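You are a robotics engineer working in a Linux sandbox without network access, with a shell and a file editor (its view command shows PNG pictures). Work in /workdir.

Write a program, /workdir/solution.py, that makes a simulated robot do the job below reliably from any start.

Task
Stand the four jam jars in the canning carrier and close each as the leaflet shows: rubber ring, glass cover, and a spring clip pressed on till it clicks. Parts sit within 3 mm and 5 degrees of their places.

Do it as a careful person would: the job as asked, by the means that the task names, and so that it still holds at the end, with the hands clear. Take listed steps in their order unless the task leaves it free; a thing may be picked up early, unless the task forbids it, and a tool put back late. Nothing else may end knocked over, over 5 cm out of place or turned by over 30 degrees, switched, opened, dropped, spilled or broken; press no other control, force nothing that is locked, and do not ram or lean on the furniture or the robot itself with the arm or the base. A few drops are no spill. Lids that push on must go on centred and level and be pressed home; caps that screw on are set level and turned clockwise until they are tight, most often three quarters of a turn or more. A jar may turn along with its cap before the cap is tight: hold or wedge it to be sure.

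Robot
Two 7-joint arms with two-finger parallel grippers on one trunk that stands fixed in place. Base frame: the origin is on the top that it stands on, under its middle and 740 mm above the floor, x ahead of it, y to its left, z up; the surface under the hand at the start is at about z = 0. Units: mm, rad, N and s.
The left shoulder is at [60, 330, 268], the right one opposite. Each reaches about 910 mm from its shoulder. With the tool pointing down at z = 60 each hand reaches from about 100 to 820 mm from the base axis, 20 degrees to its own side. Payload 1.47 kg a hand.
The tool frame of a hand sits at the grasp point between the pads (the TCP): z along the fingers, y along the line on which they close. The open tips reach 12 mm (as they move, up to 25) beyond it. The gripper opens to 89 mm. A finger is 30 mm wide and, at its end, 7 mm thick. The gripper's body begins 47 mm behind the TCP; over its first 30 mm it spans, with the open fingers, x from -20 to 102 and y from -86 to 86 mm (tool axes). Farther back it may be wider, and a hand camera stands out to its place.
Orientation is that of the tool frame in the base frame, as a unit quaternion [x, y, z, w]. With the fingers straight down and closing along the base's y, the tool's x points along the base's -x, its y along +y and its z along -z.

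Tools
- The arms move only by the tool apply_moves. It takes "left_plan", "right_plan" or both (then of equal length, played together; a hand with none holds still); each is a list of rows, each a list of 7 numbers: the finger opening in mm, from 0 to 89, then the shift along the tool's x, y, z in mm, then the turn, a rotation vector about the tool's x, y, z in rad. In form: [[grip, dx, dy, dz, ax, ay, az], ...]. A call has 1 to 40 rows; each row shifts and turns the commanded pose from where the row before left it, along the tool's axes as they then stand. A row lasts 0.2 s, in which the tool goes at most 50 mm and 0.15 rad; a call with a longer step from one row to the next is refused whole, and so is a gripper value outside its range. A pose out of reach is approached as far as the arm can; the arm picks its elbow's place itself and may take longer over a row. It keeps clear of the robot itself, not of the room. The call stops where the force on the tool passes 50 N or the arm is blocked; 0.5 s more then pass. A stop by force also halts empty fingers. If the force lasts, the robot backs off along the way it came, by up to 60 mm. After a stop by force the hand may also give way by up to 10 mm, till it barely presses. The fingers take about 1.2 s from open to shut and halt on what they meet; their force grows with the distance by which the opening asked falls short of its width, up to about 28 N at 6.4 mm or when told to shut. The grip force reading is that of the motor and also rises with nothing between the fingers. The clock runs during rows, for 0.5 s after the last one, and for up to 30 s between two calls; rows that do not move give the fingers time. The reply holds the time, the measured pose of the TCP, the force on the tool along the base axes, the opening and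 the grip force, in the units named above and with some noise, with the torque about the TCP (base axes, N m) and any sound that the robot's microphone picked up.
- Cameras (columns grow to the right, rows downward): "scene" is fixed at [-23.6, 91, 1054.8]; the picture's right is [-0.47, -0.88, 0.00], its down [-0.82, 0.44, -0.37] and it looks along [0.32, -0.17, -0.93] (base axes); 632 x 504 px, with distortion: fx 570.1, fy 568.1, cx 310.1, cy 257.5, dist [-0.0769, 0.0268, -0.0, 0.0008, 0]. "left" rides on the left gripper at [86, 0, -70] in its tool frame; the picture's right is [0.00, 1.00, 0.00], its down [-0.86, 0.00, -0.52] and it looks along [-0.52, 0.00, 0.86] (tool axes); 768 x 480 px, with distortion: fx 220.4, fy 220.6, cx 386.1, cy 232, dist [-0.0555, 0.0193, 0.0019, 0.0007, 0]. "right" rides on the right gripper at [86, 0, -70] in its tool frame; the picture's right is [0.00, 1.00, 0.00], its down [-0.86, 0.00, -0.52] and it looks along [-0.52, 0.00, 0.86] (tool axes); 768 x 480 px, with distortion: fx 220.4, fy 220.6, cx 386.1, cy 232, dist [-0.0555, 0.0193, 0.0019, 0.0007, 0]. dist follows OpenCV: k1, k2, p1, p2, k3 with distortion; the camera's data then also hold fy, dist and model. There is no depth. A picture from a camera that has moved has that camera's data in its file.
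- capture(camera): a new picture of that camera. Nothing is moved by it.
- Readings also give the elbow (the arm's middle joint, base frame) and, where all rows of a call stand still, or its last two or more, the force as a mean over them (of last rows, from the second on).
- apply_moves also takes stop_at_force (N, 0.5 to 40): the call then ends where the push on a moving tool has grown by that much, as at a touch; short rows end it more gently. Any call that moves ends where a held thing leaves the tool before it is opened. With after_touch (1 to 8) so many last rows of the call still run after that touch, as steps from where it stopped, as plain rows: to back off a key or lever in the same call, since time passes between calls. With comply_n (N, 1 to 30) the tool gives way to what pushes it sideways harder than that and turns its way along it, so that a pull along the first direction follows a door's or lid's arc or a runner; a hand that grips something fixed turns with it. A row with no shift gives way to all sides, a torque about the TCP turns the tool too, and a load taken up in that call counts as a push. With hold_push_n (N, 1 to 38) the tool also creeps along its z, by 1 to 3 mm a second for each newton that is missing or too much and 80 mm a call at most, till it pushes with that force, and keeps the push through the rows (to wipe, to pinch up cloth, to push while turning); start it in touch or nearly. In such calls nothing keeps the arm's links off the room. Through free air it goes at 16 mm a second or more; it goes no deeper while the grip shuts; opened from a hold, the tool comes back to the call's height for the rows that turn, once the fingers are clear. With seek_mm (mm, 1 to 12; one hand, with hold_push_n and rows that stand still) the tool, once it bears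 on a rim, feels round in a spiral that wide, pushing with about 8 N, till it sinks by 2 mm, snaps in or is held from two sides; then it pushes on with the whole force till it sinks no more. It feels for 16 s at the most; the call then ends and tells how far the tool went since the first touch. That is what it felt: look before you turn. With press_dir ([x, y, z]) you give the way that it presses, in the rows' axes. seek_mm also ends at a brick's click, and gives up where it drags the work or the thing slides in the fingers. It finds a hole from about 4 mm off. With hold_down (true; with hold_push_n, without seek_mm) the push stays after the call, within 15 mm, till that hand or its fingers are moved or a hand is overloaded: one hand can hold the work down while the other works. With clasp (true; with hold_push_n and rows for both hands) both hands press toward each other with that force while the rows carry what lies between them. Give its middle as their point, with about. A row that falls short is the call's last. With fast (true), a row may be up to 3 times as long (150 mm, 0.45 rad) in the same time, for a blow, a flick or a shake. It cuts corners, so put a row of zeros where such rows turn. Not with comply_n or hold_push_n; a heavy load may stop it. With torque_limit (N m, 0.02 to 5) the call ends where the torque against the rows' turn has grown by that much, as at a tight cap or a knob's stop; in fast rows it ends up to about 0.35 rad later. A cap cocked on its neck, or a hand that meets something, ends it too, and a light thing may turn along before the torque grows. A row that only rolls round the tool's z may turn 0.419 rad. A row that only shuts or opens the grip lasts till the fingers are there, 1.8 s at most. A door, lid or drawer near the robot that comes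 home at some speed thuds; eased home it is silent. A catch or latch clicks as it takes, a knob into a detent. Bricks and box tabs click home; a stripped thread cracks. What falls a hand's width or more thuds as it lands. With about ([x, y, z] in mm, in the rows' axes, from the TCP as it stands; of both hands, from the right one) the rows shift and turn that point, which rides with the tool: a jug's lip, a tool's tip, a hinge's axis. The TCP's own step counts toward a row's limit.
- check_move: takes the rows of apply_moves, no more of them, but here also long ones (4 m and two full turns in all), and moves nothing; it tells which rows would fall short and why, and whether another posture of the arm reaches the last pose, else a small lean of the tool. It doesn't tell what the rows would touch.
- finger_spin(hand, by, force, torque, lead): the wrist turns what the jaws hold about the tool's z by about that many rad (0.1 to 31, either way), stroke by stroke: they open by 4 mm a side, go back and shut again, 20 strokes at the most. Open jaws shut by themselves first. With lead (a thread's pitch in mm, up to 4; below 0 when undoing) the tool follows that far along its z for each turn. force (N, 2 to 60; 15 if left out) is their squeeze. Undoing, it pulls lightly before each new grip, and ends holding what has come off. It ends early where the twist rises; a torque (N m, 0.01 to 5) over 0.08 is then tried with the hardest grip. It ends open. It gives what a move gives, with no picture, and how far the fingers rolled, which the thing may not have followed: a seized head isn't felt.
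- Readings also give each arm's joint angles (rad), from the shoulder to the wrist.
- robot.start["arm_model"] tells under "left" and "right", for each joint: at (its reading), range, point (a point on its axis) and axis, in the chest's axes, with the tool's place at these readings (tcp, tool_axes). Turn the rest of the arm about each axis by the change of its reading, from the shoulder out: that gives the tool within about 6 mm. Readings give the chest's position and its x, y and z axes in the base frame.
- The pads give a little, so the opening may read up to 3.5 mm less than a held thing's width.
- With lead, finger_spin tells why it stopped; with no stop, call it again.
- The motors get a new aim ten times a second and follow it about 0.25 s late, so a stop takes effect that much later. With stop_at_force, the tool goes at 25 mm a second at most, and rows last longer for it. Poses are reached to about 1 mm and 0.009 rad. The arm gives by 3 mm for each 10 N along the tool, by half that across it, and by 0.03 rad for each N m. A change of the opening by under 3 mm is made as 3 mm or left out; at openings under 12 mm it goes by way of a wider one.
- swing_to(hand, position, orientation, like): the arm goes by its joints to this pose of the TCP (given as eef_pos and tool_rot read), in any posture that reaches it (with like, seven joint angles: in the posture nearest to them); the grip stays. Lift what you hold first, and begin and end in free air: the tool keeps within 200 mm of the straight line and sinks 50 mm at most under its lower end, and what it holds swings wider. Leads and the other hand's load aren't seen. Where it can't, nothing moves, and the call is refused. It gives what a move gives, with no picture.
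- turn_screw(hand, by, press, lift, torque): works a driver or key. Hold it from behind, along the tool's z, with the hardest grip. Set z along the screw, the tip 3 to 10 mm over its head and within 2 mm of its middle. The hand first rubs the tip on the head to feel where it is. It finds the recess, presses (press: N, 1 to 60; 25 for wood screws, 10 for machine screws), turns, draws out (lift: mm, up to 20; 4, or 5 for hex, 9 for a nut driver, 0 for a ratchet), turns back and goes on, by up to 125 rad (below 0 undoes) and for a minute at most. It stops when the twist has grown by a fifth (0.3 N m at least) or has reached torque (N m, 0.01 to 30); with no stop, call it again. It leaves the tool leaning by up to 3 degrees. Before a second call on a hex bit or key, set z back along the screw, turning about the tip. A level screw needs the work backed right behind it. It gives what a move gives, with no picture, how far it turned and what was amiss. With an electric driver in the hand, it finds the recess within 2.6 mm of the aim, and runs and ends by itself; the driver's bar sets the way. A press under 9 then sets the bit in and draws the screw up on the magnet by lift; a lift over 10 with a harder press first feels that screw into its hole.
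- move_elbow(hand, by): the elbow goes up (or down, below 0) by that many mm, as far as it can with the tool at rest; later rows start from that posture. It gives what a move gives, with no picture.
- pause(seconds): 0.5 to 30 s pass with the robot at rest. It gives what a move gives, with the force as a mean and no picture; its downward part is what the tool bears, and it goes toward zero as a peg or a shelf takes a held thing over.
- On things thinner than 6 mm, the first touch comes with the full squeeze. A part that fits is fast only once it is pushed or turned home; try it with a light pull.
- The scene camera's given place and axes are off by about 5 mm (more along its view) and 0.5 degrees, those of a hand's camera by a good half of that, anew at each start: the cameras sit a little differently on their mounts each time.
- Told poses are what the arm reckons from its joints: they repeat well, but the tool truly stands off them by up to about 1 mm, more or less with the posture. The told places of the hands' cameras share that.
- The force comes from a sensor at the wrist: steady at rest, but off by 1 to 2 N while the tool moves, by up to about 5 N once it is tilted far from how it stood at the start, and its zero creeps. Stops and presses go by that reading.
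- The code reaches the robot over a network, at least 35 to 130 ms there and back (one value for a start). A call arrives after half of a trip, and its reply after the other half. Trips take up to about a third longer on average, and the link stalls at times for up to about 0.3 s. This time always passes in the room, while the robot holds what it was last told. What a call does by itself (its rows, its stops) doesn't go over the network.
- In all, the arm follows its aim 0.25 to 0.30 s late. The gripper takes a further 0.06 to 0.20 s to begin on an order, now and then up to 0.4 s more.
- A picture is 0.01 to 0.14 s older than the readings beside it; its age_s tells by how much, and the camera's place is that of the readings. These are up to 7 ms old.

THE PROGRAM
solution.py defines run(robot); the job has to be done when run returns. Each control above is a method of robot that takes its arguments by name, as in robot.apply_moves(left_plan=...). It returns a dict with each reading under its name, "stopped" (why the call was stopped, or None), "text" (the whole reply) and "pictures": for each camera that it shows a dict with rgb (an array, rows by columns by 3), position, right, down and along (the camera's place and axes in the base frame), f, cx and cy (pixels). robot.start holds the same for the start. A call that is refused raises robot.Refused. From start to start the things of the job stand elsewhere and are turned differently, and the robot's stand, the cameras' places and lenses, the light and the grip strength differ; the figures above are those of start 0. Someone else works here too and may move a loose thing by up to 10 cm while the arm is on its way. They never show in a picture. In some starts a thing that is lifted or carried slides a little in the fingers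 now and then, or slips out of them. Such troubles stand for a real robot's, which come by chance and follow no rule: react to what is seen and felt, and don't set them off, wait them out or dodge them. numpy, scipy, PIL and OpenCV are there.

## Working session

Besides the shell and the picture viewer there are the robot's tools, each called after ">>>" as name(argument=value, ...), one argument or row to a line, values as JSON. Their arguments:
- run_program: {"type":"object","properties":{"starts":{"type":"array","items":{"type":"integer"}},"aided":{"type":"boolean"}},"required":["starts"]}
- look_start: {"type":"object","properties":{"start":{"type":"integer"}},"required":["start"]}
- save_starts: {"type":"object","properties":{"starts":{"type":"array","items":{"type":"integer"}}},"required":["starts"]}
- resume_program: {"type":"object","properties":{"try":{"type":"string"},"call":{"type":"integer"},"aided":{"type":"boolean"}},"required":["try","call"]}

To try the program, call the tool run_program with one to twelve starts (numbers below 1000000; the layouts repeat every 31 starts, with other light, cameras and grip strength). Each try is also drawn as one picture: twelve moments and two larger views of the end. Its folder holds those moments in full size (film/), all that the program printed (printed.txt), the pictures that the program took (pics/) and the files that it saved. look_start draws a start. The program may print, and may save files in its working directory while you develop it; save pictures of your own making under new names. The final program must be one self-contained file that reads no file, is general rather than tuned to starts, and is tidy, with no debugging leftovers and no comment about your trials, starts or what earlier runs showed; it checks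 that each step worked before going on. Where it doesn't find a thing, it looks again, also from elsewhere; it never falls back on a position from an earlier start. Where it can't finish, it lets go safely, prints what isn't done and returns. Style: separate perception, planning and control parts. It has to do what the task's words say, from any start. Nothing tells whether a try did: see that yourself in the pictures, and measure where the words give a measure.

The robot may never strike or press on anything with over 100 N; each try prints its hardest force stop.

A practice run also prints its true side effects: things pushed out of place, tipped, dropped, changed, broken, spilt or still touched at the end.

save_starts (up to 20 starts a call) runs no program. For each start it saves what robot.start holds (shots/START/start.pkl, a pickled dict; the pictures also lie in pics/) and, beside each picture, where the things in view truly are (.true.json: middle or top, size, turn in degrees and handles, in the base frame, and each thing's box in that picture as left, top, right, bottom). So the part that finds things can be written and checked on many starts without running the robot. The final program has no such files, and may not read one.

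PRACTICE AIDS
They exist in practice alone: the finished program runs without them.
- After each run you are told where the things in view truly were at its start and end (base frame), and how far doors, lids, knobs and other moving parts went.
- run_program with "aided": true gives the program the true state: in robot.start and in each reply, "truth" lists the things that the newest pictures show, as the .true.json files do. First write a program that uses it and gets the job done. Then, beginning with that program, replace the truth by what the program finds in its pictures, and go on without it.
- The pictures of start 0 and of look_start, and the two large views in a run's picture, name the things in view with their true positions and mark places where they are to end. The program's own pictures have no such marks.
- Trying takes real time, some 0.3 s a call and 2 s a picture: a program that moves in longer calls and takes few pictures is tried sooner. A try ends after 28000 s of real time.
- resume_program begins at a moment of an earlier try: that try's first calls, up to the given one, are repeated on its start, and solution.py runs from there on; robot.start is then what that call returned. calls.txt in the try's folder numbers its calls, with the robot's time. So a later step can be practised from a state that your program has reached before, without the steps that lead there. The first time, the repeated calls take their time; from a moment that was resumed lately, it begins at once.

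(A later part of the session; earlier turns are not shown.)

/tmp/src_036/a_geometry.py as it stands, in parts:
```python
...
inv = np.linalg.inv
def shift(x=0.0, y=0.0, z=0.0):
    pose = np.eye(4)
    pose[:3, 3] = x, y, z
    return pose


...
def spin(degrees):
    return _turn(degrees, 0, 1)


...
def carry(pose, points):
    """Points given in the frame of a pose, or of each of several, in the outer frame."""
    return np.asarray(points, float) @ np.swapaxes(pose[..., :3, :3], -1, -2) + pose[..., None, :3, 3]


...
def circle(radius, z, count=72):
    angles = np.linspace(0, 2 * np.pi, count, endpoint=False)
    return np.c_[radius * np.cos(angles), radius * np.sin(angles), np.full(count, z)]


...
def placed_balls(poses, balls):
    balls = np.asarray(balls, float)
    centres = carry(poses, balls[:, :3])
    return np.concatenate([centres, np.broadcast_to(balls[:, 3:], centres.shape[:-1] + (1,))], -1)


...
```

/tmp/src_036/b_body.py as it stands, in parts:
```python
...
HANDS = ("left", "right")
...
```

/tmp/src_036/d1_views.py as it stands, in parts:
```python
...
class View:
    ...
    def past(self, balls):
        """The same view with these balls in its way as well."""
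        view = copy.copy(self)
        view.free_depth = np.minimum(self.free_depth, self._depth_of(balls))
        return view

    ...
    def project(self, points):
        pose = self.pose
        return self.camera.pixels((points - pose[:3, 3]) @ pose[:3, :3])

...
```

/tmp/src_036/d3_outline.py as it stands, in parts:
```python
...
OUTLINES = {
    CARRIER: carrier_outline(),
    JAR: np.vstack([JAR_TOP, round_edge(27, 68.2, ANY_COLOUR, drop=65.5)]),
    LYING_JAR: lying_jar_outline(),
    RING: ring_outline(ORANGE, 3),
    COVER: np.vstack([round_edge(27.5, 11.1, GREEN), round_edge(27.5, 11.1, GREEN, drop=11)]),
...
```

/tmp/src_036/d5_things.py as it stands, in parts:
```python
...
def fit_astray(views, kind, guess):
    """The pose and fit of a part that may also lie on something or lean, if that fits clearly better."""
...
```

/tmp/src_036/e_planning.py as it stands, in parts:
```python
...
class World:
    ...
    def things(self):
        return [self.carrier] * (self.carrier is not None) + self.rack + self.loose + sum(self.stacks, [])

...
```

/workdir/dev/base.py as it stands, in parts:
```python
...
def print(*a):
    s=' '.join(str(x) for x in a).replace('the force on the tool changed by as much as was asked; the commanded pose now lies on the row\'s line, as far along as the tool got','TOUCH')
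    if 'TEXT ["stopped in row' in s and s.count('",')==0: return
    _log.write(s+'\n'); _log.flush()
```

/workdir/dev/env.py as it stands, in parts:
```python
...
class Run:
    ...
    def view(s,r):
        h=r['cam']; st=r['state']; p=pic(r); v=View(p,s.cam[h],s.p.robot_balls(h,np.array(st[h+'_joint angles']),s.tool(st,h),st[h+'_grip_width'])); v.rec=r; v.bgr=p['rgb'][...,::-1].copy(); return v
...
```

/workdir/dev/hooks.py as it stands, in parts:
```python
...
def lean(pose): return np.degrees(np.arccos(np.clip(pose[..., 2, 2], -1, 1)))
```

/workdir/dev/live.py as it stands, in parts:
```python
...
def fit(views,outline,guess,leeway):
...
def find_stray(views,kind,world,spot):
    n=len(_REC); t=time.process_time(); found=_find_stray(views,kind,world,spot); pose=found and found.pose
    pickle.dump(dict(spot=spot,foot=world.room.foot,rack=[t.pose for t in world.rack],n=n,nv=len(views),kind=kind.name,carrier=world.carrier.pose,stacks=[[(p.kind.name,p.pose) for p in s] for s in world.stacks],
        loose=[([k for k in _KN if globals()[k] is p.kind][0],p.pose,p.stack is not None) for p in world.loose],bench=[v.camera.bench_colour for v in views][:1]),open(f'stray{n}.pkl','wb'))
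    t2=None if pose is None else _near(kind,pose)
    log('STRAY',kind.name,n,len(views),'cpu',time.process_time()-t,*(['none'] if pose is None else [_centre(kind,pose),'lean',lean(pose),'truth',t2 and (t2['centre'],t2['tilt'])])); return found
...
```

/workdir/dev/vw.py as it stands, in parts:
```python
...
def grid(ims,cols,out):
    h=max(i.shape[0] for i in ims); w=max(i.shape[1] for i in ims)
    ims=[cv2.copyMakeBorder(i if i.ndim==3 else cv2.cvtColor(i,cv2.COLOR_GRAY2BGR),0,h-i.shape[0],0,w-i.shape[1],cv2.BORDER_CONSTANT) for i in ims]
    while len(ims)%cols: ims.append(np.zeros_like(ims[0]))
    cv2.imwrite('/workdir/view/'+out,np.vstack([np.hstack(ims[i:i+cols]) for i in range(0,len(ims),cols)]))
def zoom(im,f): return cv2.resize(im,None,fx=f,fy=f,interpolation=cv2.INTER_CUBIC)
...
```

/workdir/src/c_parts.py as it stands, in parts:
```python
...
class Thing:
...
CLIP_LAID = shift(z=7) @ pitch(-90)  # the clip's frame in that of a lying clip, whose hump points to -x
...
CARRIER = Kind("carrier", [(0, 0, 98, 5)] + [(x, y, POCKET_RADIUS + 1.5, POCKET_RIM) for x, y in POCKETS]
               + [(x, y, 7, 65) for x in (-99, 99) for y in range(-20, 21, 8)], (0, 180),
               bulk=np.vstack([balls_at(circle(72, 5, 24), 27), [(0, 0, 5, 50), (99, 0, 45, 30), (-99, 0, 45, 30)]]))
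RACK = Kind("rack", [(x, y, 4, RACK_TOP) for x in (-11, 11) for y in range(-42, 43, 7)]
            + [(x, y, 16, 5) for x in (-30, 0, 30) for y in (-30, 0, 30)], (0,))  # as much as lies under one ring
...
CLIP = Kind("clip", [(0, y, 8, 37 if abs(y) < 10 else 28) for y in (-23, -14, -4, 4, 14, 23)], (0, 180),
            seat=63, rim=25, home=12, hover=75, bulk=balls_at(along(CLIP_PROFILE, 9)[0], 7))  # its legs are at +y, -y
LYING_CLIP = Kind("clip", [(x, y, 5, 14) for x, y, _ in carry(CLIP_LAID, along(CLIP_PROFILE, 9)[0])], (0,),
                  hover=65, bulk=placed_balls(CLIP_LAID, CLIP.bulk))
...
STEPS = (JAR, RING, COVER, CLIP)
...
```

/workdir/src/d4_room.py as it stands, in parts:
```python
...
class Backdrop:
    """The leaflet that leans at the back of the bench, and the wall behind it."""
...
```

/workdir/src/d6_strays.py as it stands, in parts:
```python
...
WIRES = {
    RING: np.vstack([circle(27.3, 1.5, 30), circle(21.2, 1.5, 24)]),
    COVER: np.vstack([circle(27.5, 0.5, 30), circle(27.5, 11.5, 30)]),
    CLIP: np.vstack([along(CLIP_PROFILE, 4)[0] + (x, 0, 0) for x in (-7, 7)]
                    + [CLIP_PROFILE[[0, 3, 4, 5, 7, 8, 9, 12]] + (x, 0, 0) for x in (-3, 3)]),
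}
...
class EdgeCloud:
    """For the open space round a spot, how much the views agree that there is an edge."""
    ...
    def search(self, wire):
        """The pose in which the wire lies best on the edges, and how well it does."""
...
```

View /workdir/view/a.png

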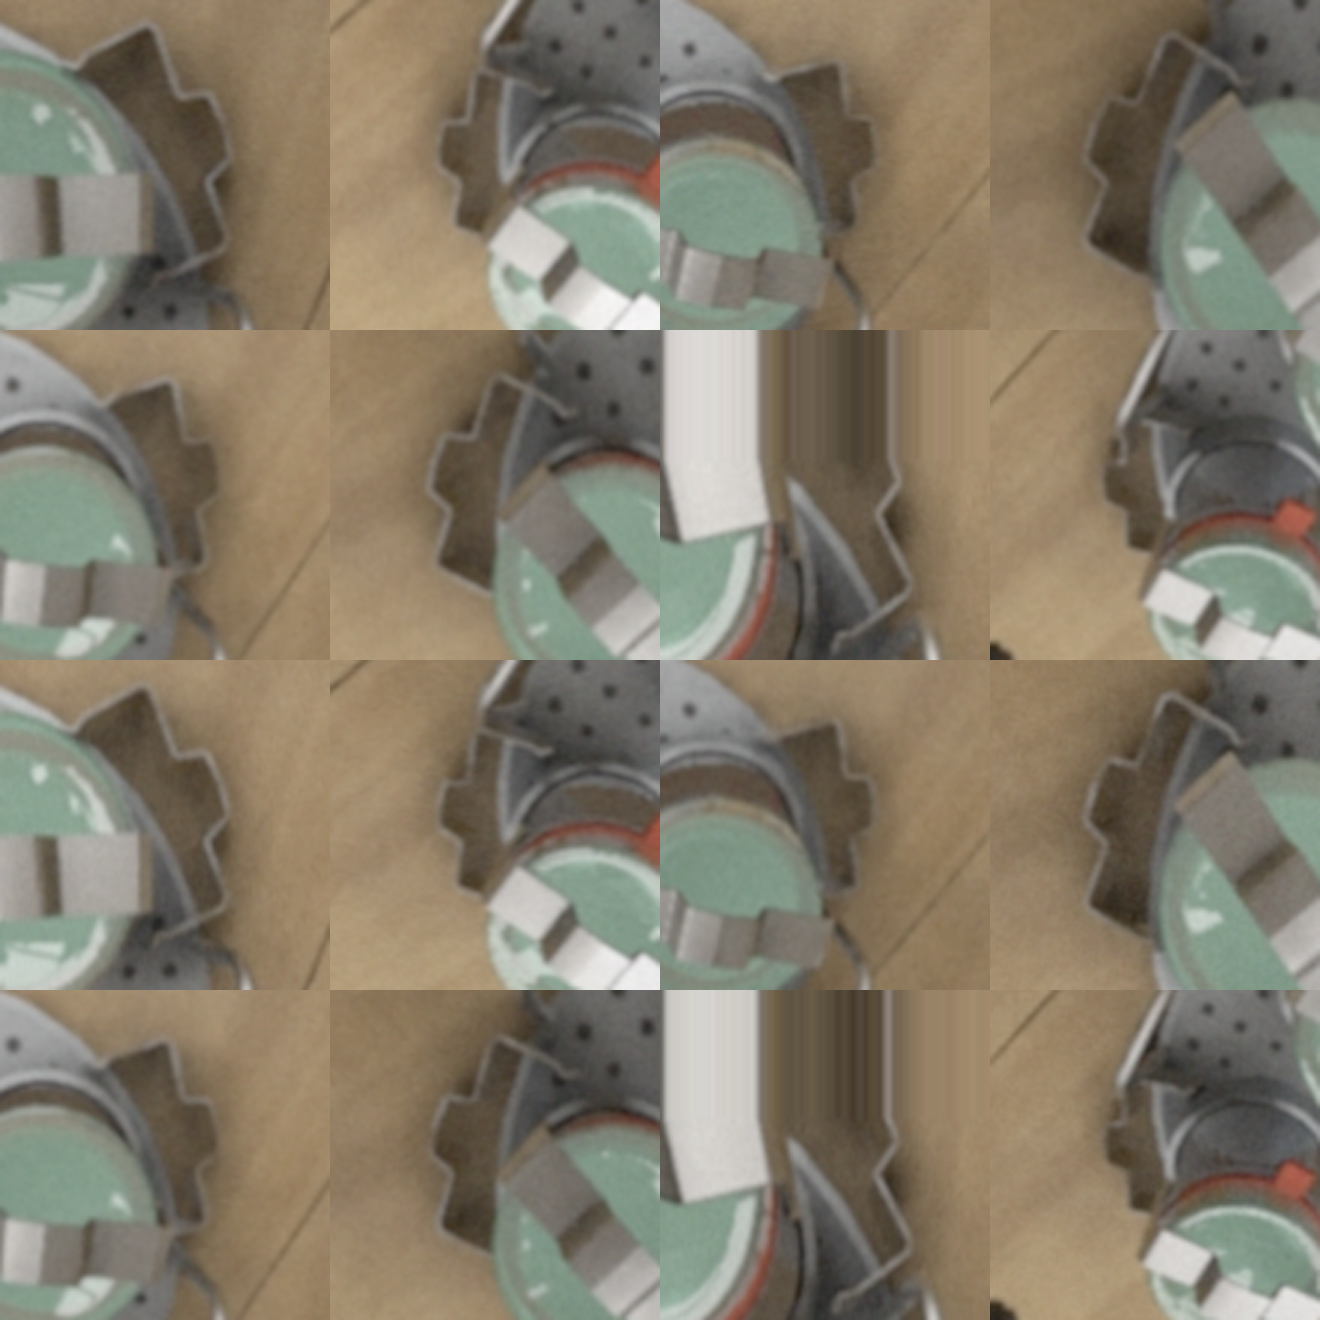

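```bash
cd /workdir; sed -n 1,174p src/c_parts.py
```

```text
# ======================================================================================
# The parts: sizes, and the ways to hold them
# ======================================================================================

@dataclass(eq=False)
class Kind:
    name: str
    posts: list  # upright cylinders (x, y, radius, top) that fill the part
    turns: tuple  # spins that leave it looking the same
    bulk: np.ndarray = None  # balls (x, y, z, radius) that wrap it while it is carried
    seat: float = 0  # height of its frame when it is in its place
    rim: float = 0  # how far over its place it would catch on what it goes into or on to
    home: float = 0  # how far over its place it may come to rest if it has not caught there
    hover: float = 0  # how far over it, or over its place, the hand stops to look

    @property
    def top(self):
        return max(post[3] for post in self.posts)


@dataclass(eq=False)
class Thing:
    kind: Kind
    pose: np.ndarray
    cost: float = 0.0  # for a place that a part may be put: the effort left from there
    stack: list = None  # for a part or a place in the carrier: the parts that sit well in that pocket
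    examined: bool = False  # whether it has been looked at from several sides where it now is

    @property
    def middle(self):
        return carry(self.pose, [(-18 * (self.kind is LYING_CLIP), 0, 0)])[0, :2]


@dataclass(eq=False)
class Grip:
    hold: np.ndarray  # the tool in the part's frame
    width: float
    opening: float
    cost: float
    final: bool = True  # whether the part can be put in its place with it
    beyond: float = 4  # how far past its expected height the part may be lowered to find the bench
    overlap: float = 1  # how far the balls of the hand may reach into those of other things
    let_go: np.ndarray = field(default_factory=shift)  # the held part as it is let go, in the frame that it then takes

    @property
    def corners(self):
        """The outer corners of the fingertips in the tool's frame."""
        return [(x, y, tip_reach(self.width)) for x in (-FINGER_HALF_WIDTH, FINGER_HALF_WIDTH)
                for y in (-self.opening / 2 - 5, self.opening / 2 + 5)]

    @property
    def floor(self):
        """The height of the fingers' lowest corner in the part's frame."""
        return carry(self.hold, self.corners)[:, 2].min()


POCKETS = [(x, y) for x in (42.7, -42.7) for y in (42.7, -42.7)]  # the carrier's handles lie on its x axis
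POCKET_RADIUS, POCKET_RIM = 31, 25
RACK_TOP = 15
ANY_TURN = tuple(range(0, 360, 15))
CLIP_HALF = [(30.5, 0), (27.8, 3.5), (29.2, 6), (29.2, 26.3), (11, 26.3), (8.5, 35.5), (0, 36.5)]
CLIP_PROFILE = np.array([(0, y, z) for y, z in CLIP_HALF] + [(0, -y, z) for y, z in CLIP_HALF[-2::-1]])
JAR_LAID = shift(-37.5, 0, 27) @ pitch(90)  # the jar's frame in that of a lying jar, whose mouth points to +x
CLIP_LAID = shift(z=7) @ pitch(-90)  # the clip's frame in that of a lying clip, whose hump points to -x
CLIP_UPTURNED = shift(z=37) @ pitch(180)  # and in that of a clip that rests on its hump

CARRIER = Kind("carrier", [(0, 0, 98, 5)] + [(x, y, POCKET_RADIUS + 1.5, POCKET_RIM) for x, y in POCKETS]
               + [(x, y, 7, 65) for x in (-99, 99) for y in range(-20, 21, 8)], (0, 180),
               bulk=np.vstack([balls_at(circle(72, 5, 24), 27), [(0, 0, 5, 50), (99, 0, 45, 30), (-99, 0, 45, 30)]]))
RACK = Kind("rack", [(x, y, 4, RACK_TOP) for x in (-11, 11) for y in range(-42, 43, 7)]
            + [(x, y, 16, 5) for x in (-30, 0, 30) for y in (-30, 0, 30)], (0,))  # as much as lies under one ring
JAR = Kind("jar", [(0, 0, 27, 68), (0, 0, 20.5, 75)], ANY_TURN, seat=5, rim=20, home=5, hover=105,
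           bulk=np.vstack([balls_at(circle(18, 6, 8), 9), balls_at([(0, 0, 25), (0, 0, 42), (0, 0, 58)], 27)]))
LYING_JAR = Kind("jar", [(x, y, 15, 54) for x in (-24, 0, 24) for y in (-13, 13)], (0,), hover=90,
                 bulk=placed_balls(JAR_LAID, JAR.bulk))
RING = Kind("ring", [(0, 0, 27.3, 3), (-31, 0, 5, 3)], (0,), seat=73, rim=7, home=3, hover=55,
            bulk=balls_at(circle(24.3, 1.5, 30), 3.5))  # its tab points to -x
COVER = Kind("cover", [(0, 0, 27.5, 12)], ANY_TURN, seat=76, rim=4, home=1.5, hover=60,
             bulk=np.vstack([balls_at(circle(21, 6, 12), 8), [(0, 0, 10, 15)]]))
UPTURNED_COVER = replace(COVER, seat=0)
CLIP = Kind("clip", [(0, y, 8, 37 if abs(y) < 10 else 28) for y in (-23, -14, -4, 4, 14, 23)], (0, 180),
            seat=63, rim=25, home=12, hover=75, bulk=balls_at(along(CLIP_PROFILE, 9)[0], 7))  # its legs are at +y, -y
LYING_CLIP = Kind("clip", [(x, y, 5, 14) for x, y, _ in carry(CLIP_LAID, along(CLIP_PROFILE, 9)[0])], (0,),
                  hover=65, bulk=placed_balls(CLIP_LAID, CLIP.bulk))
UPTURNED_CLIP = Kind("clip", [(0, y, 8, 37 if abs(y) > 20 else 11) for y in (-24, -12, 0, 12, 24)], (0, 180),
                     hover=70, bulk=placed_balls(CLIP_UPTURNED, CLIP.bulk))
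STEPS = (JAR, RING, COVER, CLIP)
AS_IT_STANDS = {LYING_CLIP: CLIP_LAID, UPTURNED_CLIP: CLIP_UPTURNED}
RIGHTED_FROM = {JAR: LYING_JAR, COVER: UPTURNED_COVER, CLIP: LYING_CLIP, LYING_CLIP: UPTURNED_CLIP}


def dipped(lead, height, dip=14):
    """A ring over its place, its far side so far ahead of that and so high, and its tab raised."""
    return shift(27.3 + lead, 0, height) @ pitch(dip) @ shift(-27.3)


def make_grip(point, tilt, width, opening, depth=None, floor=None, across=0.0, yaw=0.0, cost=0.0, **more):
    """Pads on both sides of a point, either a given depth past it or down to a given height.

    With a tilt above zero the hand leans away from its camera.
    """
    if depth is None:
        angle = np.radians(tilt)
        depth = (point[2] - floor - FINGER_HALF_WIDTH * abs(np.sin(angle)) - across * np.sin(angle)) / np.cos(angle)
    hold = shift(*point) @ spin(yaw) @ DOWNWARD @ pitch(tilt) @ shift(-across, 0, depth - tip_reach(width))
    return Grip(hold, width, opening, cost, **more)


def low_grip(point, tilt, width, opening, floor, **more):
    """A grip on a flat part, which a leaning finger meets with its lower corner."""
    return make_grip(point, tilt, width, opening, floor=floor, across=np.clip(-tilt / 3, -9, 9), **more)


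def flipping_grip():
    """Turned on to its edge and a little farther, and let go there, an upturned cover falls over the right way up."""
    tipped = pitch(110) @ shift(z=-6)
    rim = carry(tipped, circle(27.5, 12))
    foot = rim[rim[:, 2].argmin()]
    return low_grip((0, 0, 10), 65, 55, 72, 2.5, beyond=0, let_go=shift(-27.5, 0, 3) @ shift(*-foot) @ tipped)


def wall_grip(angle):
    """A leaning grip on the wall of a ring, to fetch one that lies too far out to be taken by its tab."""
    wall = carry(spin(angle), [(0, 24.3, 1.5)])[0]
    return make_grip(wall, 30, 6, 22, floor=0, across=-12, yaw=angle, cost=8, final=False, beyond=2)


TILTS = (0, 15, -15, 30, -30, 45)
GRIPS = {
    JAR: [make_grip((0, 0, 66), tilt, 54, 78, depth=24, cost=abs(tilt) / 8 + 3 * (tilt < 0))
          for tilt in TILTS],
    RING: [make_grip((-29.2, 0, 3), tilt, 10, 20, floor=floor, across=FINGER_HALF_WIDTH, cost=cost, beyond=0)
           for tilt, floor, cost in ((0, -3, 0), (-8, -3.5, 0), (-18, -3.5, 3), (10, -7.5, 3), (-32, -3.5, 6),
                                     (0, 0, 7), (-8, 0, 7), (-20, 0, 9))]
    + [wall_grip(angle) for angle in range(135, 406, 45)],
    COVER: [low_grip((0, 0, 10), tilt, 55, 72, 2.5, cost=abs(tilt) / 6) for tilt in TILTS],
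    CLIP: [make_grip((0, 0, 32), 0, 21.6, 32, floor=28.3, beyond=-1)],
    LYING_CLIP: sorted([low_grip((-15, 0, 10), tilt, 61, 76, 2, yaw=yaw, cost=abs(tilt) / 10)
                        for tilt in TILTS for yaw in (0, 180)]
                       + [low_grip((-31.7, 0, 10), tilt, 10.5, 26, 2, yaw=yaw, cost=2 + abs(tilt) / 10)
                          for tilt in TILTS for yaw in (90, 270)]
                       + [low_grip((-9, y, 10), tilt, 3, 22, 2, yaw=yaw, cost=8 + abs(tilt) / 10)
                          for y in (-29.2, 29.2) for tilt in (0, 20) for yaw in (0, 180)], key=lambda grip: grip.cost),
}
GRIPS[LYING_JAR] = [make_grip((0, 0, 27), tilt, 54, 78, depth=12, yaw=yaw, cost=abs(tilt) / 8)
                    for tilt in TILTS for yaw in (0, 180)]
GRIPS[UPTURNED_COVER] = GRIPS[COVER]
GRIPS[UPTURNED_CLIP] = [low_grip((0, 0, 30), tilt, 61, 76, 18, cost=abs(tilt) / 10) for tilt in TILTS]
RIGHTING_GRIPS = {
    # Taken by its middle with the hand leaning over its mouth, a lying jar can be stood up.
    LYING_JAR: [make_grip((3, 0, 27), tilt, 54, 78, depth=12, yaw=180 * (tilt > 0), cost=cost, let_go=inv(JAR_LAID))
                for tilt, cost in ((55, 0), (-30, 0), (45, 1), (-20, 2))],
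    # Taken by its legs with the hand leaning over its hump, a lying clip can be turned on to its feet.
    LYING_CLIP: [make_grip((-21, 0, 1.5), tilt, 61, 76, depth=0, across=-FINGER_HALF_WIDTH, cost=cost,
                           let_go=inv(CLIP_LAID)) for tilt, cost in ((55, 0), (62, 1))],
    # Tipped well over and let go, an upturned clip falls on its side.
    UPTURNED_CLIP: [low_grip((0, 0, 30), tilt, 61, 76, 20, yaw=180, cost=abs(tilt) / 10, beyond=0,
                             let_go=shift(-36, 0, 1) @ pitch(50) @ shift(-7)) for tilt in (0, -15, -30, 15)],
    UPTURNED_COVER: [flipping_grip()],
}

# Where a part that lies any way round can be pinched: the width there, and frames whose y is the line of closing.
ROUND_ABOUT = [spin(turn) for turn in range(0, 360, 20)]
PINCHES = {
    RING: {3: [turn @ shift(24.3, 0, 1.5) @ roll(90) for turn in ROUND_ABOUT],
           6: [turn @ shift(0, 24.3, 1.5) for turn in ROUND_ABOUT]},
    COVER: {12: [turn @ shift(25, 0, 6) @ roll(90) for turn in ROUND_ABOUT],
            55: [turn @ shift(z=6) for turn in ROUND_ABOUT[:9]]},
    CLIP: {3: [shift(0, y, z) for y in (-29.2, 29.2) for z in (8, 18)]
           + [shift(0, y, 26.3) @ roll(90) for y in (-20, 20)],
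           14: [shift(*point) @ spin(90) for point in along(CLIP_PROFILE, 10)[0]],
           21.6: [shift(z=32)], 61: [shift(z=10), shift(z=20)]},
}
```

```bash
cd /workdir; cat src/d3_outline.py src/d5_things.py
```

```text
# ---- measuring a part from near by: its outline is moved until it lies on the picture's edges

ORANGE, LIGHT_ORANGE, GREEN, GREY = (1, -1, 0), (1.3, -0.9, 0), (-1, 1, 0), (-0.6, 0, 1)
BRIGHT, DARK, DARK_JAM, ANY_COLOUR = (0.3, 0.4, 0.3), (-0.3, -0.4, -0.3), (-0.15, -1.2, 0.5), (0, 0, 0)


def edge(points, normals, colour, drop=0.0, line=False, smooth=False):
    """Rows of an outline: point, outward normal, colour of the inside, drop, smoothness and inset.

    Where a wall faces the camera, its edge is seen at its foot, which lies lower by drop.
    A line has the colour on itself instead of on one side. A smooth wall has an edge only where the view grazes it.
    """
    normals = np.broadcast_to(normals, np.shape(points))
    return np.c_[points, normals, np.tile([*colour, drop, smooth, not line], (len(points), 1))]


def round_edge(radius, z, colour, drop=0.0, sense=1):
    return edge(circle(radius, z), sense * circle(1, 0), colour, drop)


def straight_edges(corners, colour, spacing=1.5, up=(0, 0, 1), **more):
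    """Edges along the corners, with the part on their left as seen from above."""
    points, directions = along(corners, spacing)
    return edge(points, np.cross(directions, up), colour, **more)


def ring_outline(inner_colour, inner_drop):
    outer = round_edge(27.3, 3, ORANGE, drop=3)
    tab = straight_edges([(-27.5, 4.75, 3), (-35.5, 4.75, 3), (-35.5, -4.75, 3), (-27.5, -4.75, 3)], ORANGE, drop=3)
    return np.vstack([outer[outer[:, 0] > -26.6], round_edge(21.2, 3, inner_colour, inner_drop, sense=-1), tab, tab])


def lying_jar_outline():
    """The jam, which shows much better than the glass round it."""
    def rim(radius, z, slope=0):
        normals = circle(np.cos(np.radians(slope)), np.sin(np.radians(slope)), 36)
        return edge(circle(radius, z, 36), normals, DARK_JAM, smooth=True)

    corners = [(24.2, 3.8, range(-90, 0, 10)), (24.2, 63, range(10, 50, 10)), (17, 69.3, range(50, 100, 10))]
    outline = np.vstack([rim(24.2, z) for z in range(6, 63, 3)]
                        + [rim(radius, z, slope) for radius, z, slopes in corners for slope in slopes])
    return np.c_[carry(JAR_LAID, outline[:, :3]), outline[:, 3:6] @ JAR_LAID[:3, :3].T, outline[:, 6:]]


def lying_clip_outline():
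    corners = carry(CLIP_LAID @ shift(7), CLIP_PROFILE)
    return np.vstack([straight_edges(way, GREY, line=True) for way in (corners, corners[::-1])])


def clip_outline(pose):
    shoulder = [(7, 13, 27.3), (7, 29.5, 27.3), (-7, 29.5, 27.3), (-7, 13, 27.3)]
    foot = [(7, 30.5, 0), (-7, 30.5, 0)]
    leg, _ = along([(7, 29.2, 6), (7, 29.2, 26)])
    half = np.vstack([straight_edges(shoulder, ANY_COLOUR), straight_edges(foot, ANY_COLOUR),
                      straight_edges([(7, -8, 36.6), (7, 8, 36.6)], ANY_COLOUR),
                      edge(leg, (0, 1, 0), ANY_COLOUR), edge(leg * [-1, 1, 1], (0, 1, 0), ANY_COLOUR)])
    return np.vstack([edge(carry(side, half[:, :3]), half[:, 3:6] @ side[:3, :3].T, ANY_COLOUR)
                      for side in (pose, pose @ spin(180))])


def carrier_outline():
    holes = [edge(hole + circle(2.2, 0, 4), circle(1, 0, 4), DARK) for hole in HOLES]
    rims = [edge(circle(POCKET_RADIUS, POCKET_RIM) + (x, y, 0), sense * circle(1, 0), BRIGHT, line=True)
            for x, y in POCKETS for sense in (1, -1)]
    return np.vstack(holes + rims + [round_edge(97.5, 5.8, GREY, drop=5.8)])


JAR_MOUTH = round_edge(18, 74.7, ANY_COLOUR, drop=4.7, sense=-1)
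JAR_TOP = np.vstack([JAR_MOUTH, round_edge(20.6, 74.3, ANY_COLOUR, drop=5.5), round_edge(27, 68.2, ANY_COLOUR, drop=2)])
OUTLINES = {
    CARRIER: carrier_outline(),
    JAR: np.vstack([JAR_TOP, round_edge(27, 68.2, ANY_COLOUR, drop=65.5)]),
    LYING_JAR: lying_jar_outline(),
    RING: ring_outline(ORANGE, 3),
    COVER: np.vstack([round_edge(27.5, 11.1, GREEN), round_edge(27.5, 11.1, GREEN, drop=11)]),
    LYING_CLIP: lying_clip_outline(),
    CLIP: clip_outline(np.eye(4)),
    UPTURNED_CLIP: clip_outline(shift(z=0.6) @ CLIP_UPTURNED),
}
OUTLINES[UPTURNED_COVER] = OUTLINES[COVER]
# In the carrier, a pocket hides the foot of a jar, the jar's dark neck stands in the ring, and the ring shows through
# the cover.
SEATED_OUTLINES = {**OUTLINES, JAR: JAR_TOP, RING: ring_outline(LIGHT_ORANGE, -2.5),
                   COVER: round_edge(26.5, 12.8, (-0.6, 1.2, -0.3))}


def nudges(steps):
    """Small poses from rows of three shifts and three turns."""
    poses = np.tile(np.eye(4), (len(steps), 1, 1))
    poses[:, :3, :3] = Rotation.from_rotvec(steps[:, 3:], degrees=True).as_matrix()
    poses[:, :3, 3] = steps[:, :3]
    return poses


def lattice(counts):
    return np.stack(np.meshgrid(*(np.arange(-count, count + 1) for count in counts)), -1).reshape(-1, len(counts))


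class Gauge:
    """Tells how well an outline near a pose lies on the edges of a view, seen at a given width."""

    def __init__(self, view, outline, pose, width):
        eye = carry(inv(pose), view.pose[None, :3, 3])[0]
        rays = eye - outline[:, :3]
        facing = (rays * outline[:, 3:6]).sum(1) / np.linalg.norm(rays, axis=1)
        outline = np.c_[outline[:, :2], outline[:, 2] - outline[:, 9] * (facing > 0), outline[:, 3:]]
        outline = outline[outline[:, 10] * np.abs(facing) < 0.09]
        points, normals, inset = outline[:, :3], outline[:, 3:6], outline[:, 11:]
        inner, outer = points - width * inset * normals, points + width * (2 - inset) * normals
        seen = view.sees(carry(pose, inner)) & view.sees(carry(pose, outer))
        self.view, self.share_seen, self.is_line = view, seen.mean(), inset[seen, 0] == 0
        self.inner, self.outer, self.colours = inner[seen], outer[seen], outline[seen, 6:9].astype(np.float32)
        self.image = blur(view.log, max(0.6, 0.5 * width * view.camera.focus[0] / np.linalg.norm(eye)))

    def contrasts(self, poses, colour_blind=False):
        inner, outer = (lookup(self.image, self.view.project(carry(poses, spots)))
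                        for spots in (self.inner, self.outer))
        step = inner - outer
        coloured = self.colours.any(1) & (self.is_line | (not colour_blind))
        contrast = np.where(coloured, (step * self.colours).sum(-1), 0.6 * np.linalg.norm(step, axis=-1))
        return contrast / (np.abs(contrast) + 0.3)


def fit(views, outline, guess, leeway):
    """The pose near the guess that suits the views best, and how well it does, from 0 to 1.

    The leeway is given for the three shifts and the three turns, in the axes of the guess.
    """
    leeway = np.array(leeway, float)
    scale = np.repeat([1, np.degrees(1 / np.hypot(*outline[:, :2].T).mean())], 3)

    def judge_near(step, width, colour_blind=False):
        gauges = [Gauge(view, outline, guess @ nudges(step[None])[0], width) for view in views]
        gauges = [gauge for gauge in gauges if gauge.share_seen > 0.15]

        def judge(steps):
            contrasts = [gauge.contrasts(guess @ nudges(steps), colour_blind) for gauge in gauges]
            strain = ((steps / np.maximum(leeway, 1e-6)) ** 2).sum(1)
            return (np.hstack(contrasts).mean(1) if gauges else 0) - 0.02 * strain
        return judge

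    def climb(step, judge, strides):
        for stride in strides:
            for _ in range(8):
                steps = np.clip(step + lattice((leeway > 0).astype(int)) * stride * scale, -leeway, leeway)
                scores = judge(steps)
                if scores.max() <= scores[len(steps) // 2]:
                    break
                step = steps[scores.argmax()]
        return step, scores.max()

    def summit(step):
        step, _ = climb(step, judge_near(step, 1.6), [0.8])
        return climb(step, judge_near(step, 0.9), [0.5, 0.25])

    starts = [np.zeros(6)]
    if leeway[:3].max() > 3:
        steps = np.clip(lattice(np.ceil(leeway / scale / 2.5).astype(int)) * 2.5 * scale, -leeway, leeway)
        scores = judge_near(starts[0], 2.5)(steps)
        for _ in range(2):
            starts.append(steps[scores.argmax()])
            scores[np.abs((steps - starts[-1]) / scale).max(1) < 3] = -1
    step, score = max(map(summit, starts), key=lambda found: found[1])
    # Colours tell which edge is meant; where exactly it lies is told better by its whole contrast.
    step, _ = climb(step, judge_near(step, 0.6, colour_blind=True), [0.1])
    return guess @ nudges(step[None])[0], float(score)



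# ---- putting the two together: things, found and measured

BENCH = (-110, -920), (920, 920)  # the corners of what the arms can reach
LEAST_FIT = {CARRIER: 0.08, JAR: 0.27, LYING_JAR: 0.24, RING: 0.3, COVER: 0.16, UPTURNED_COVER: 0.16,
             CLIP: 0.25, LYING_CLIP: 0.11, UPTURNED_CLIP: 0.25}
CLEAR_FIT = {JAR: 0.3, LYING_JAR: 0.28, RING: 0.35, COVER: 0.18, UPTURNED_COVER: 0.18,
             CLIP: 0.31, LYING_CLIP: 0.14, UPTURNED_CLIP: 0.31}  # when seen from several sides
# What tells a part in its place from what lies under it: spots on it, a colour, a percentile and its least value.
SIGNS = {
    JAR: (np.vstack([circle(6, 70, 8), circle(13, 70, 16)]), (1, -2, 1), 75, 0.33),
    RING: (circle(24.3, 2, 24), ORANGE, 50, 0.3),
    COVER: (np.vstack([circle(6, 12, 8), circle(13, 12, 16)]), GREEN, 75, 0.18),
    CLIP: (np.array([(x, y, 27.3 if abs(y) > 9 else 37) for x in (-3, 0, 3) for y in (-18, -15, -3, 0, 3, 15, 18)]),
           (1, -2, 1), 25, 0.03),
}


def outline_at(kind, pose):
    return (SEATED_OUTLINES if pose[2, 3] > kind.seat - 1 > 0 else OUTLINES)[kind]


def measure(views, kind, guess, reach=12, turn=20):
    """The pose of a part that stands near the guess, or None."""
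    pose, score = fit(views, outline_at(kind, guess), guess, (reach, reach, 0, 0, 0, turn * (kind.turns != ANY_TURN)))
    return pose if score > LEAST_FIT[kind] else None


def refine(views, kind, pose, **leeway):
    """The pose of a part as measured anew; the old one if the views show too little."""
    measured = measure(views, kind, pose, **leeway)
    return pose if measured is None else measured


def fit_astray(views, kind, guess):
    """The pose and fit of a part that may also lie on something or lean, if that fits clearly better."""
    outline, turn = outline_at(kind, guess), 20 * (kind.turns != ANY_TURN)
    best, best_score = fit(views, outline, guess, (15, 15, 0, 0, 0, turn))
    raised, _ = fit(views, outline, shift(z=3) @ best, (10, 10, 14, 0, 0, turn / 2))
    for tip in (0, 18):
        pose, score = fit(views, outline, raised, (3, 3, 3, tip, tip, turn / 4))
        if score > 1.15 * best_score and pose[2, 3] > -1.5:
            best, best_score = pose, score
    return best, best_score


def identify(views, part):
    """The kind and the pose of what lies about where a part was seen, whichever way up it is; or None."""
    guesses = [(part.kind, part.pose)]
    if part.stack is None:
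        chart = Chart(views, part.middle - 70, part.middle + 70)
        guesses += [(kind, turned_aright(views, kind, pose)) for kind, base, mark in MARKS
                    if kind.name == part.kind.name for pose, _ in chart.find(mark, 1, base)]
    guesses += [(kind, pose @ spin(180)) for kind, pose in guesses if kind is LYING_JAR]
    fits = sorted(((kind, *fit_astray(views, kind, guess)) for kind, guess in guesses), key=lambda found: -found[2])
    return next(((kind, turn_to_mouth(views, pose) if kind is LYING_JAR else pose)
                 for kind, pose, score in fits if score > CLEAR_FIT[kind]), None)


def nearest_views(views, pose, count=3):
    seeing = [view for view in views if view.sees(pose[None, :3, 3] + (0, 0, 10))[0]]
    return sorted(seeing, key=lambda view: np.linalg.norm(view.pose[:3, 3] - pose[:3, 3]))[:count]


def turn_to_tab(views, pose):
    """The pose of a ring, spun so that its tab points to -x."""
    turns = np.arange(0, 360, 3)
    tab = np.array([(x, y, 2) for x in (-30, -32, -34) for y in (-3, 0, 3)], float)
    spots = carry(np.array([pose @ spin(turn) for turn in turns]), tab)
    redness = sum((lookup(view.log, view.project(spots)) @ np.float32(RING_MARK.colour)).mean(1) for view in views)
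    return pose @ spin(turns[np.argmax(redness)])


def turn_to_mouth(views, pose):
    """The pose of a lying jar, turned so that its mouth points to +x; the jam tapers toward that end."""
    jam = carry(JAR_LAID, np.vstack([circle(24.2, 3.8), circle(24.2, 61), circle(14, 70)]))
    options = [pose @ spin(turn) @ shift(x) for turn in (0, 180) for x in range(-6, 7)]
    scores = np.zeros(len(options))
    for view in (view for view in views if view.sees(carry(pose, jam)).all()):
        hue = blur((view.log - view.camera.bench_colour) @ np.float32(JAM), 0.7)
        body = view.silhouette(carry(pose, jam)) > 0.5
        likeness = np.clip(hue / np.median(hue[body]), 0, 1) - 0.4
        scores += [(likeness * view.silhouette(carry(option, jam))).sum() / body.sum() for option in options]
    return options[scores.argmax()] if scores.any() else pose


def turned_aright(views, kind, pose):
    """The pose of a mark, turned as the part lies if the mark does not tell that well."""
    if kind is LYING_JAR:
        return fit(views, OUTLINES[kind], pose, (8, 8, 0, 0, 0, 45))[0]
    return turn_to_tab(views, pose) if kind is RING else pose


def measure_perched(views, ring):
    """The pose of a ring that has been measured as lying level on its jar, but may lean with one side on the neck."""
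    outline = SEATED_OUTLINES[RING]
    guess, _ = max((fit(views, outline, ring @ spin(side) @ dipped(0, 0, 11) @ spin(-side), (5, 5, 0, 0, 0, 0))
                    for side in range(0, 360, 60)), key=lambda found: found[1])
    leaning, score = fit(views, outline, turn_to_tab(views, guess), (3, 3, 3, 8, 8, 8))
    _, level_score = fit(views, outline, ring, (3, 3, 3, 0, 0, 8))
    return leaning if score > 1.04 * level_score and leaning[2, 2] < np.cos(np.radians(8)) else ring


def off_neck(views, ring):
    """How far a ring on a jar lies off the middle of the jar's mouth."""
    return apart(ring, fit(views, JAR_MOUTH, shift(*ring[:2, 3], JAR.seat), (5, 5, 0, 0, 0, 0))[0])


def measure_tab(views, ring):
    """The pose of a ring under its cover, where little but its tab is left to go by."""
    return fit(views, SEATED_OUTLINES[RING], ring, (2, 2, 0, 0, 0, 12))[0]


def find_parts(chart, name, is_plausible, remoteness):
    """Yields what looks like loose parts of one name, the likeliest first, and whether each is beyond doubt."""
    found = [(contrast / mark.least, Thing(kind, pose), mark) for kind, base, mark in MARKS if kind.name == name
             for pose, contrast in chart.find(mark, 20, base)]
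    doubtful = []
    for contrast, part, mark in sorted(found, key=lambda item: -item[0]):
        views = nearest_views(chart.views, part.pose)
        if views and is_plausible(part):
            guess = turn_to_tab(views, part.pose) if part.kind is RING else part.pose
            turn = 20 * (part.kind.turns != ANY_TURN)
            part.pose, score = fit(views, OUTLINES[part.kind], guess, (12, 12, 0, 0, 0, turn))
            if score > mark.sure and all(np.linalg.norm(part.middle - rival.middle) > 40 for _, rival in doubtful):
                yield part, True
            else:
                doubtful.append((contrast * min(1.5, score / LEAST_FIT[part.kind]) / (400 + remoteness(part)), part))
    yield from ((part, False) for _, part in sorted(doubtful, key=lambda item: -item[0]) if is_plausible(part))


def find_in_place(views, place):
    """The pose of a part that is at a place in the carrier or near it, or None."""
    guess = turn_to_tab(views, place.pose) if place.kind is RING else place.pose
    pose = measure(views, place.kind, guess)
    if pose is None:
        return None
    spots, colour, percentile, least = SIGNS[place.kind]
    spots = carry(pose, spots)
    colours = [lookup(view.log, view.project(spots))[view.sees(spots)] - view.camera.bench_colour for view in views]
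    return pose if np.percentile(np.vstack(colours + [np.zeros(3)]) @ colour, percentile) > least else None


def is_upturned(view, cover):
    """Whether a cover on the bench shows its recess, whose far wall looks browner than its rim and its floor."""
    x, y, _ = carry(inv(cover), view.pose[None, :3, 3])[0]
    facing = cover @ spin(np.degrees(np.arctan2(y, x)))

    def blueness(radius, z):
        return lookup(view.log, view.project(carry(facing, circle(radius, z)[28:45]))) @ np.float32([-1, 0, 1])

    wall = np.min([blueness(21.3, z) for z in (9, 10, 11)], 0)
    return np.median(np.minimum(blueness(22.5, 12), blueness(12, 8)) - wall) > 0.055


def spot_carrier(views):
    """Where the carrier roughly stands, or None."""
    found = Chart(views, *BENCH).find(CARRIER_MARK, 1)
    return found[0][0] if found else None


def locate_carrier(views, guess):
    """The pose of the carrier within a finger's width of the guess, however it is turned, or None."""
    options = [fit(views, OUTLINES[CARRIER], holes @ spin(turn), (2, 2, 0, 0, 0, 2))
               for holes in (search_carrier(view, guess, 22, range(-30, 30)) for view in views)
               for turn in (0, 60, -60)]
    pose, score = max(options, key=lambda option: option[1], default=(None, 0))
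    return pose if score > LEAST_FIT[CARRIER] else None


def measure_in_hand(view, kind, guess):
    """The pose of a held part, or None. Only a clearly better fit is taken as a sign that it slid or tipped."""
    closing = np.abs(view.tool[:3, 1] @ guess[:3, :3]) > 0.7
    best, best_score = fit([view], OUTLINES[kind], guess, (2, 2, 2, 0, 0, 0))
    for slide, tip in ((10, 0), (7, 15)):
        pose, score = fit([view], OUTLINES[kind], guess, np.r_[np.where(closing, 2, slide), tip * closing])
        if score > 1.2 * best_score:
            best, best_score = pose, score
    return best if best_score > LEAST_FIT[kind] else None
```

```bash
cd /workdir; cat src/b_body.py | sed -n 1,50p; cat > /tmp/t48.py <<'EOF'
exec(open('/workdir/dev/env.py').read())
import json,shutil
run='038_start229'
for h in HANDS:
    for e in ('png','json'): shutil.copy(f'/workdir/runs/036_start229/pics/000_{h}.{e}',f'/workdir/runs/{run}/pics/000_{h}.{e}')
X=Run(run); S0=pickle.load(open('/workdir/dev/s229.pkl','rb')); w,p=X.w,X.p
for h in HANDS: X.cam[h].bench_colour=S0['bench'][h]
def load(n):
    S=pickle.load(open(f'/workdir/runs/{run}/stray{n}.pkl','rb')); K={k.name:k for k in STEPS}
    w.room=Backdrop(S['foot']); w.carrier=Thing(CARRIER,S['carrier']); w.rack=[Thing(RACK,q) for q in S['rack']]
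    for st,s in zip(w.stacks,S['stacks']): st[:]=[Thing(K[k],q,stack=st) for k,q in s]
    w.on_bench+=[np.array(x) for x in S0['on_bench']]
    return [X.view(r).past(w.load()) for r in X.R[n-S['nv']:n]],S['spot']
def show(V,pose,f=3):
    ims=[]
    for v in V:
        P=v.project(carry(pose,WIRES[CLIP])); c=P.mean(0).round(); im=zoom(cv2.getRectSubPix(v.bgr,(111,111),tuple(map(float,c))),f); im=(255*(im/255.)**0.7).astype(np.uint8)
        for q in (P-c+55.5)*f-0.5: cv2.circle(im,(int(q[0]*16),int(q[1]*16)),14,(0,255,255),-1,cv2.LINE_AA,4)
        ims.append(im)
    return ims
#---
old=dict(globals()); exec(open('/tmp/src_036/d6_strays.py').read(),old)
out={}
for n in (172,192,303):
    V,spot=load(n)
    known=np.vstack([w.room.balls]+[placed_balls(t.pose,t.kind.bulk) for t in w.things() if t.kind.name=='clip'])
    for name,ei in (('old',old['edge_image']),('new',edge_image)):
        pose,s=EdgeCloud(V,[ei(v,CLIP,known) for v in V],spot,w.gaps).search(WIRES[CLIP]); out[n,name]=pose
        print(n,name,round(float(s),3),carry(pose,[(0,0,18.5),(0,0,36.5)]).round(1).tolist(),lean(pose),flush=True)
    if n==172: grid(show(V[:6],out[n,'new'])+show(V[:6],out[n,'old']),4,'a.png')
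pickle.dump(out,open('/tmp/t48.pkl','wb'))
EOF
timeout 570 python3 /tmp/t48.py
```

```text
# ======================================================================================
# The robot's body: kinematics and shape
# ======================================================================================

HANDS = ("left", "right")
FINGER_HALF_WIDTH = 15
WRIST_BEHIND = 247
# The camera pole between the arms, as balls (x, y, z, radius): clamp, plate and rod.
POLE = np.array([(x, y, 22, 22) for x, y, _ in circle(29, 0, 10)] + [(0, 0, 55, 40), (-85, 0, 95, 35)]
                + [(x, y, 89, 14) for x in range(-58, 63, 20) for y in (-12, 12)]
                + [(-5 - 0.22 * min(z - 100, 650), 0, z, 26) for z in range(110, 1000, 30)], float)


def other(hand):
    return HANDS[1 - HANDS.index(hand)]


def tip_reach(opening):
    """How far the fingertips stand beyond the TCP; they swing forward as they shut."""
    return np.sqrt(55 ** 2 - (opening / 2 - 8.9) ** 2) - 29.8


def hand_balls(opening):
    """Balls (x, y, z, radius) in the tool's frame that fill fingers, gripper and camera."""
    finger = [(12, 3.5, 3.5, 3.5), (11, 4.5, 11, 4.5), (10, 5.5, 21, 5.5), (8, 8, 34, 8),
              (3, 16, 48, 13), (0, 25, 62, 16), (0, 27, 78, 17)]
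    balls = [(x, side * (opening / 2 + out), tip_reach(opening) - back, radius)
             for side in (-1, 1) for half, out, back, radius in finger for x in sorted({-half, 0, half})]
    body = [(0, -25, -78, 30), (0, 25, -78, 30), (0, -18, -115, 38), (0, 18, -115, 38), (0, 0, -160, 44),
            (0, 0, -200, 48), (0, 0, -245, 52), (-40, 0, -85, 18)]
    camera = [(94, -10, -74, 15), (94, 10, -74, 15), (77, -10, -84, 15), (77, 10, -84, 15), (55, 0, -105, 20)]
    return np.array(balls + body + camera)


class Chain:
    """Kinematics of one arm; every method works on many postures at once."""

    def __init__(self, start, hand):
        model, chest = start["arm_model"][hand], np.array(start["chest position"])
        self.rest, self.limits = np.array(model["at"]), np.array(model["range"])
        self.points = np.array(model["point"]) + chest
        self.axes = np.array(model["axis"]) / np.linalg.norm(model["axis"], axis=1)[:, None]
        self.tool = rigid(model["tcp"] + chest, Rotation.from_matrix(np.transpose(model["tool_axes"])))
        self.shoulder = self.points[0]
        self.sense = np.sign(self.axes[0, 2])

    def forward(self, postures):
        """The tool's poses, and a point on each joint's axis and the axis itself."""
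        pose = np.tile(np.eye(4), (len(postures), 1, 1))
172 old 0.275 [[326.0, -76.5, 15.2], [339.3, -64.7, 18.2]] 80.64556400761616
172 new 0.232 [[326.3, -76.7, 15.7], [339.7, -65.0, 18.3]] 81.68835400199578
192 old 0.175 [[326.2, -77.5, 15.5], [339.4, -65.8, 18.9]] 78.91913453427954
192 new 0.169 [[326.1, -77.4, 14.9], [339.3, -65.6, 18.5]] 78.65129540775607
303 old 0.152 [[322.4, -76.6, 14.8], [335.5, -64.6, 17.7]] 80.78767069106895
303 new 0.147 [[322.2, -76.6, 14.7], [335.3, -64.6, 18.0]] 79.60681886765961
```

View /workdir/view/a.png

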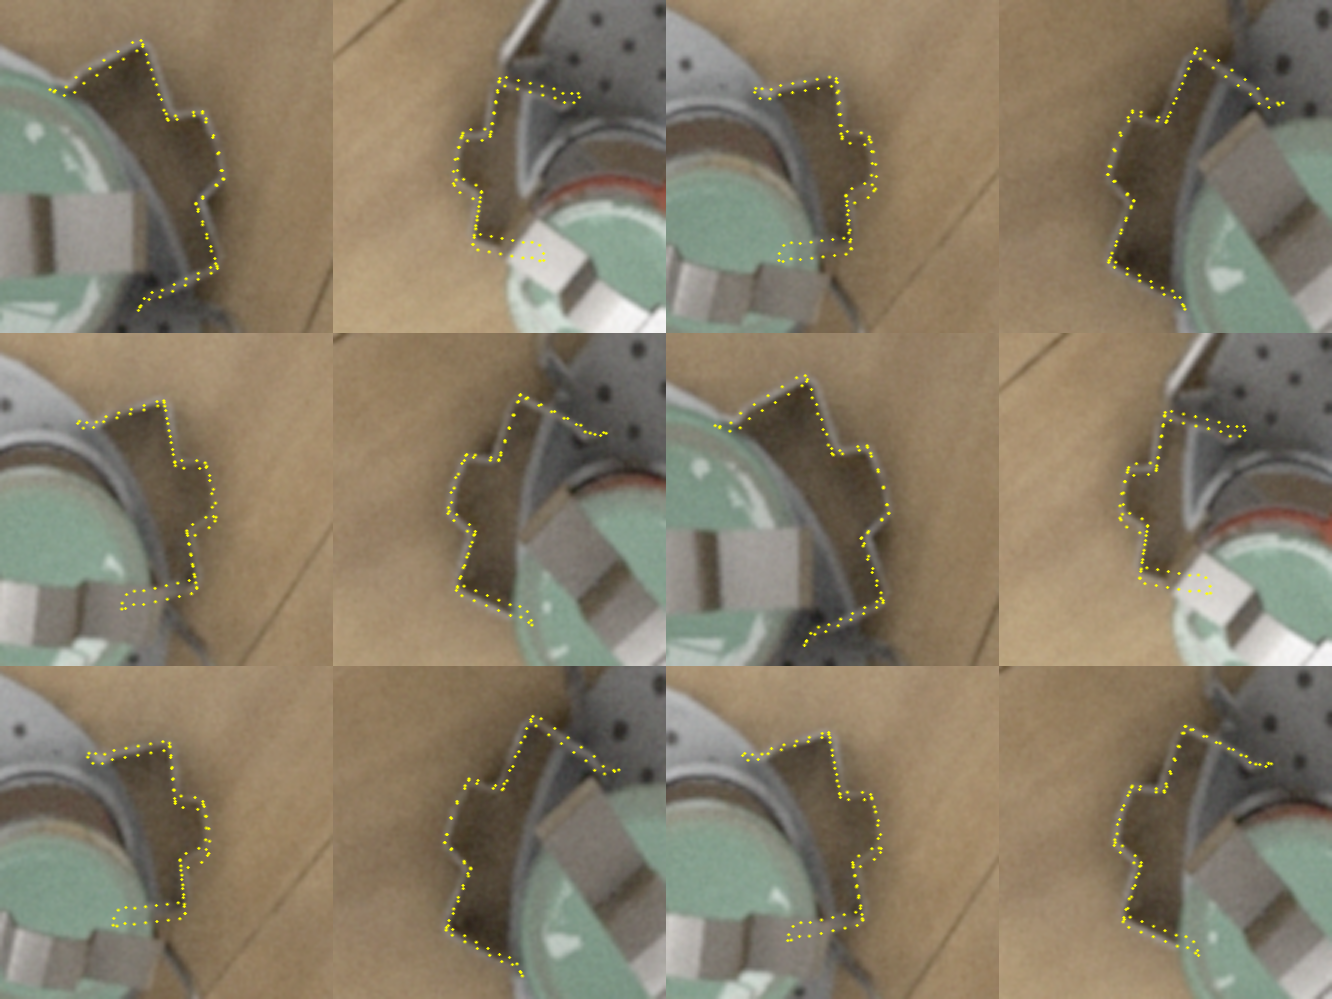

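```bash
cd /workdir; cat > /tmp/t49.py <<'EOF'
exec(open('/tmp/t48.py').read().split('#---')[0])
out=pickle.load(open('/tmp/t48.pkl','rb')); ims=[]
V,spot=load(149); out[149,'new']=find_stray(V,CLIP,w,spot).pose; pickle.dump(out,open('/tmp/t48.pkl','wb'))
for n in (149,172,192,303):
    V,spot=load(n); pose=out[n,'new']; t=time.time()
    side=pose@spin(180*(pose[2,0]<0))@inv(CLIP_LAID)
    print(n,'lean',lean(side),'score as is',fit(V,OUTLINES[LYING_CLIP],side,(.5,.5,.5,0,0,0))[1])
    g,s=fit_astray(V,LYING_CLIP,side); q=g@CLIP_LAID
    print(n,round(s,3),carry(q,[(0,0,18.5),(0,0,36.5)]).round(1).tolist(),lean(g),'low',carry(q,WIRES[CLIP])[:,2].min(),time.time()-t,flush=True)
    t=time.time(); g,s=fit(V,OUTLINES[LYING_CLIP],shift(z=-3)@side,(8,8,10,0,0,8)); g,s=fit(V,OUTLINES[LYING_CLIP],g,(3,3,3,18,18,5));g,s=fit(V,OUTLINES[LYING_CLIP],g,(3,3,3,18,18,5)); q=g@CLIP_LAID
    print(n,round(s,3),carry(q,[(0,0,18.5),(0,0,36.5)]).round(1).tolist(),lean(g),'low',carry(q,WIRES[CLIP])[:,2].min(),time.time()-t,flush=True)
    out[n,'fit']=q
    ims+=show(V[:4],q)
grid(ims,4,'a.png'); pickle.dump(out,open('/tmp/t48.pkl','wb'))
EOF
timeout 570 python3 /tmp/t49.py
```

```text
149 lean 14.941511736943118 score as is 0.18528232514858245
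149 0.2 [[564.6, -307.6, 16.9], [548.4, -313.9, 12.3]] 14.941511736943118 low 5.516166626442114 11.273343086242676
149 0.235 [[566.0, -307.0, 14.2], [550.5, -313.3, 7.6]] 21.550730502232753 low 1.1283034316885079 8.27880597114563
172 lean 8.368268758909782 score as is 0.1252169668674469
172 0.238 [[327.2, -74.7, 9.1], [340.6, -62.9, 11.7]] 8.368268758909782 low -0.6762667781537051 6.915302991867065
172 0.247 [[327.1, -75.1, 8.8], [340.5, -63.2, 10.2]] 4.777864183868834 low -0.0012290217991708374 6.657686710357666
192 lean 11.698778823152766 score as is 0.12126014173030854
192 0.201 [[327.2, -75.6, 11.6], [340.4, -63.8, 15.1]] 11.698778823152766 low 0.0037072136816531653 4.193812131881714
192 0.242 [[327.2, -76.6, 9.4], [340.7, -64.7, 9.7]] 3.8993844547864067 low 0.13063486302141136 4.404900550842285
303 lean 10.847148427422628 score as is 0.10978183686733246
303 0.21 [[323.1, -75.5, 8.8], [336.6, -63.6, 9.4]] 2.783265941029199 low 0.22848464442503946 3.94962215423584
303 0.248 [[322.8, -75.9, 7.8], [336.3, -63.9, 6.5]] 5.770448793436433 low -1.541870479264487 3.7797534465789795
```

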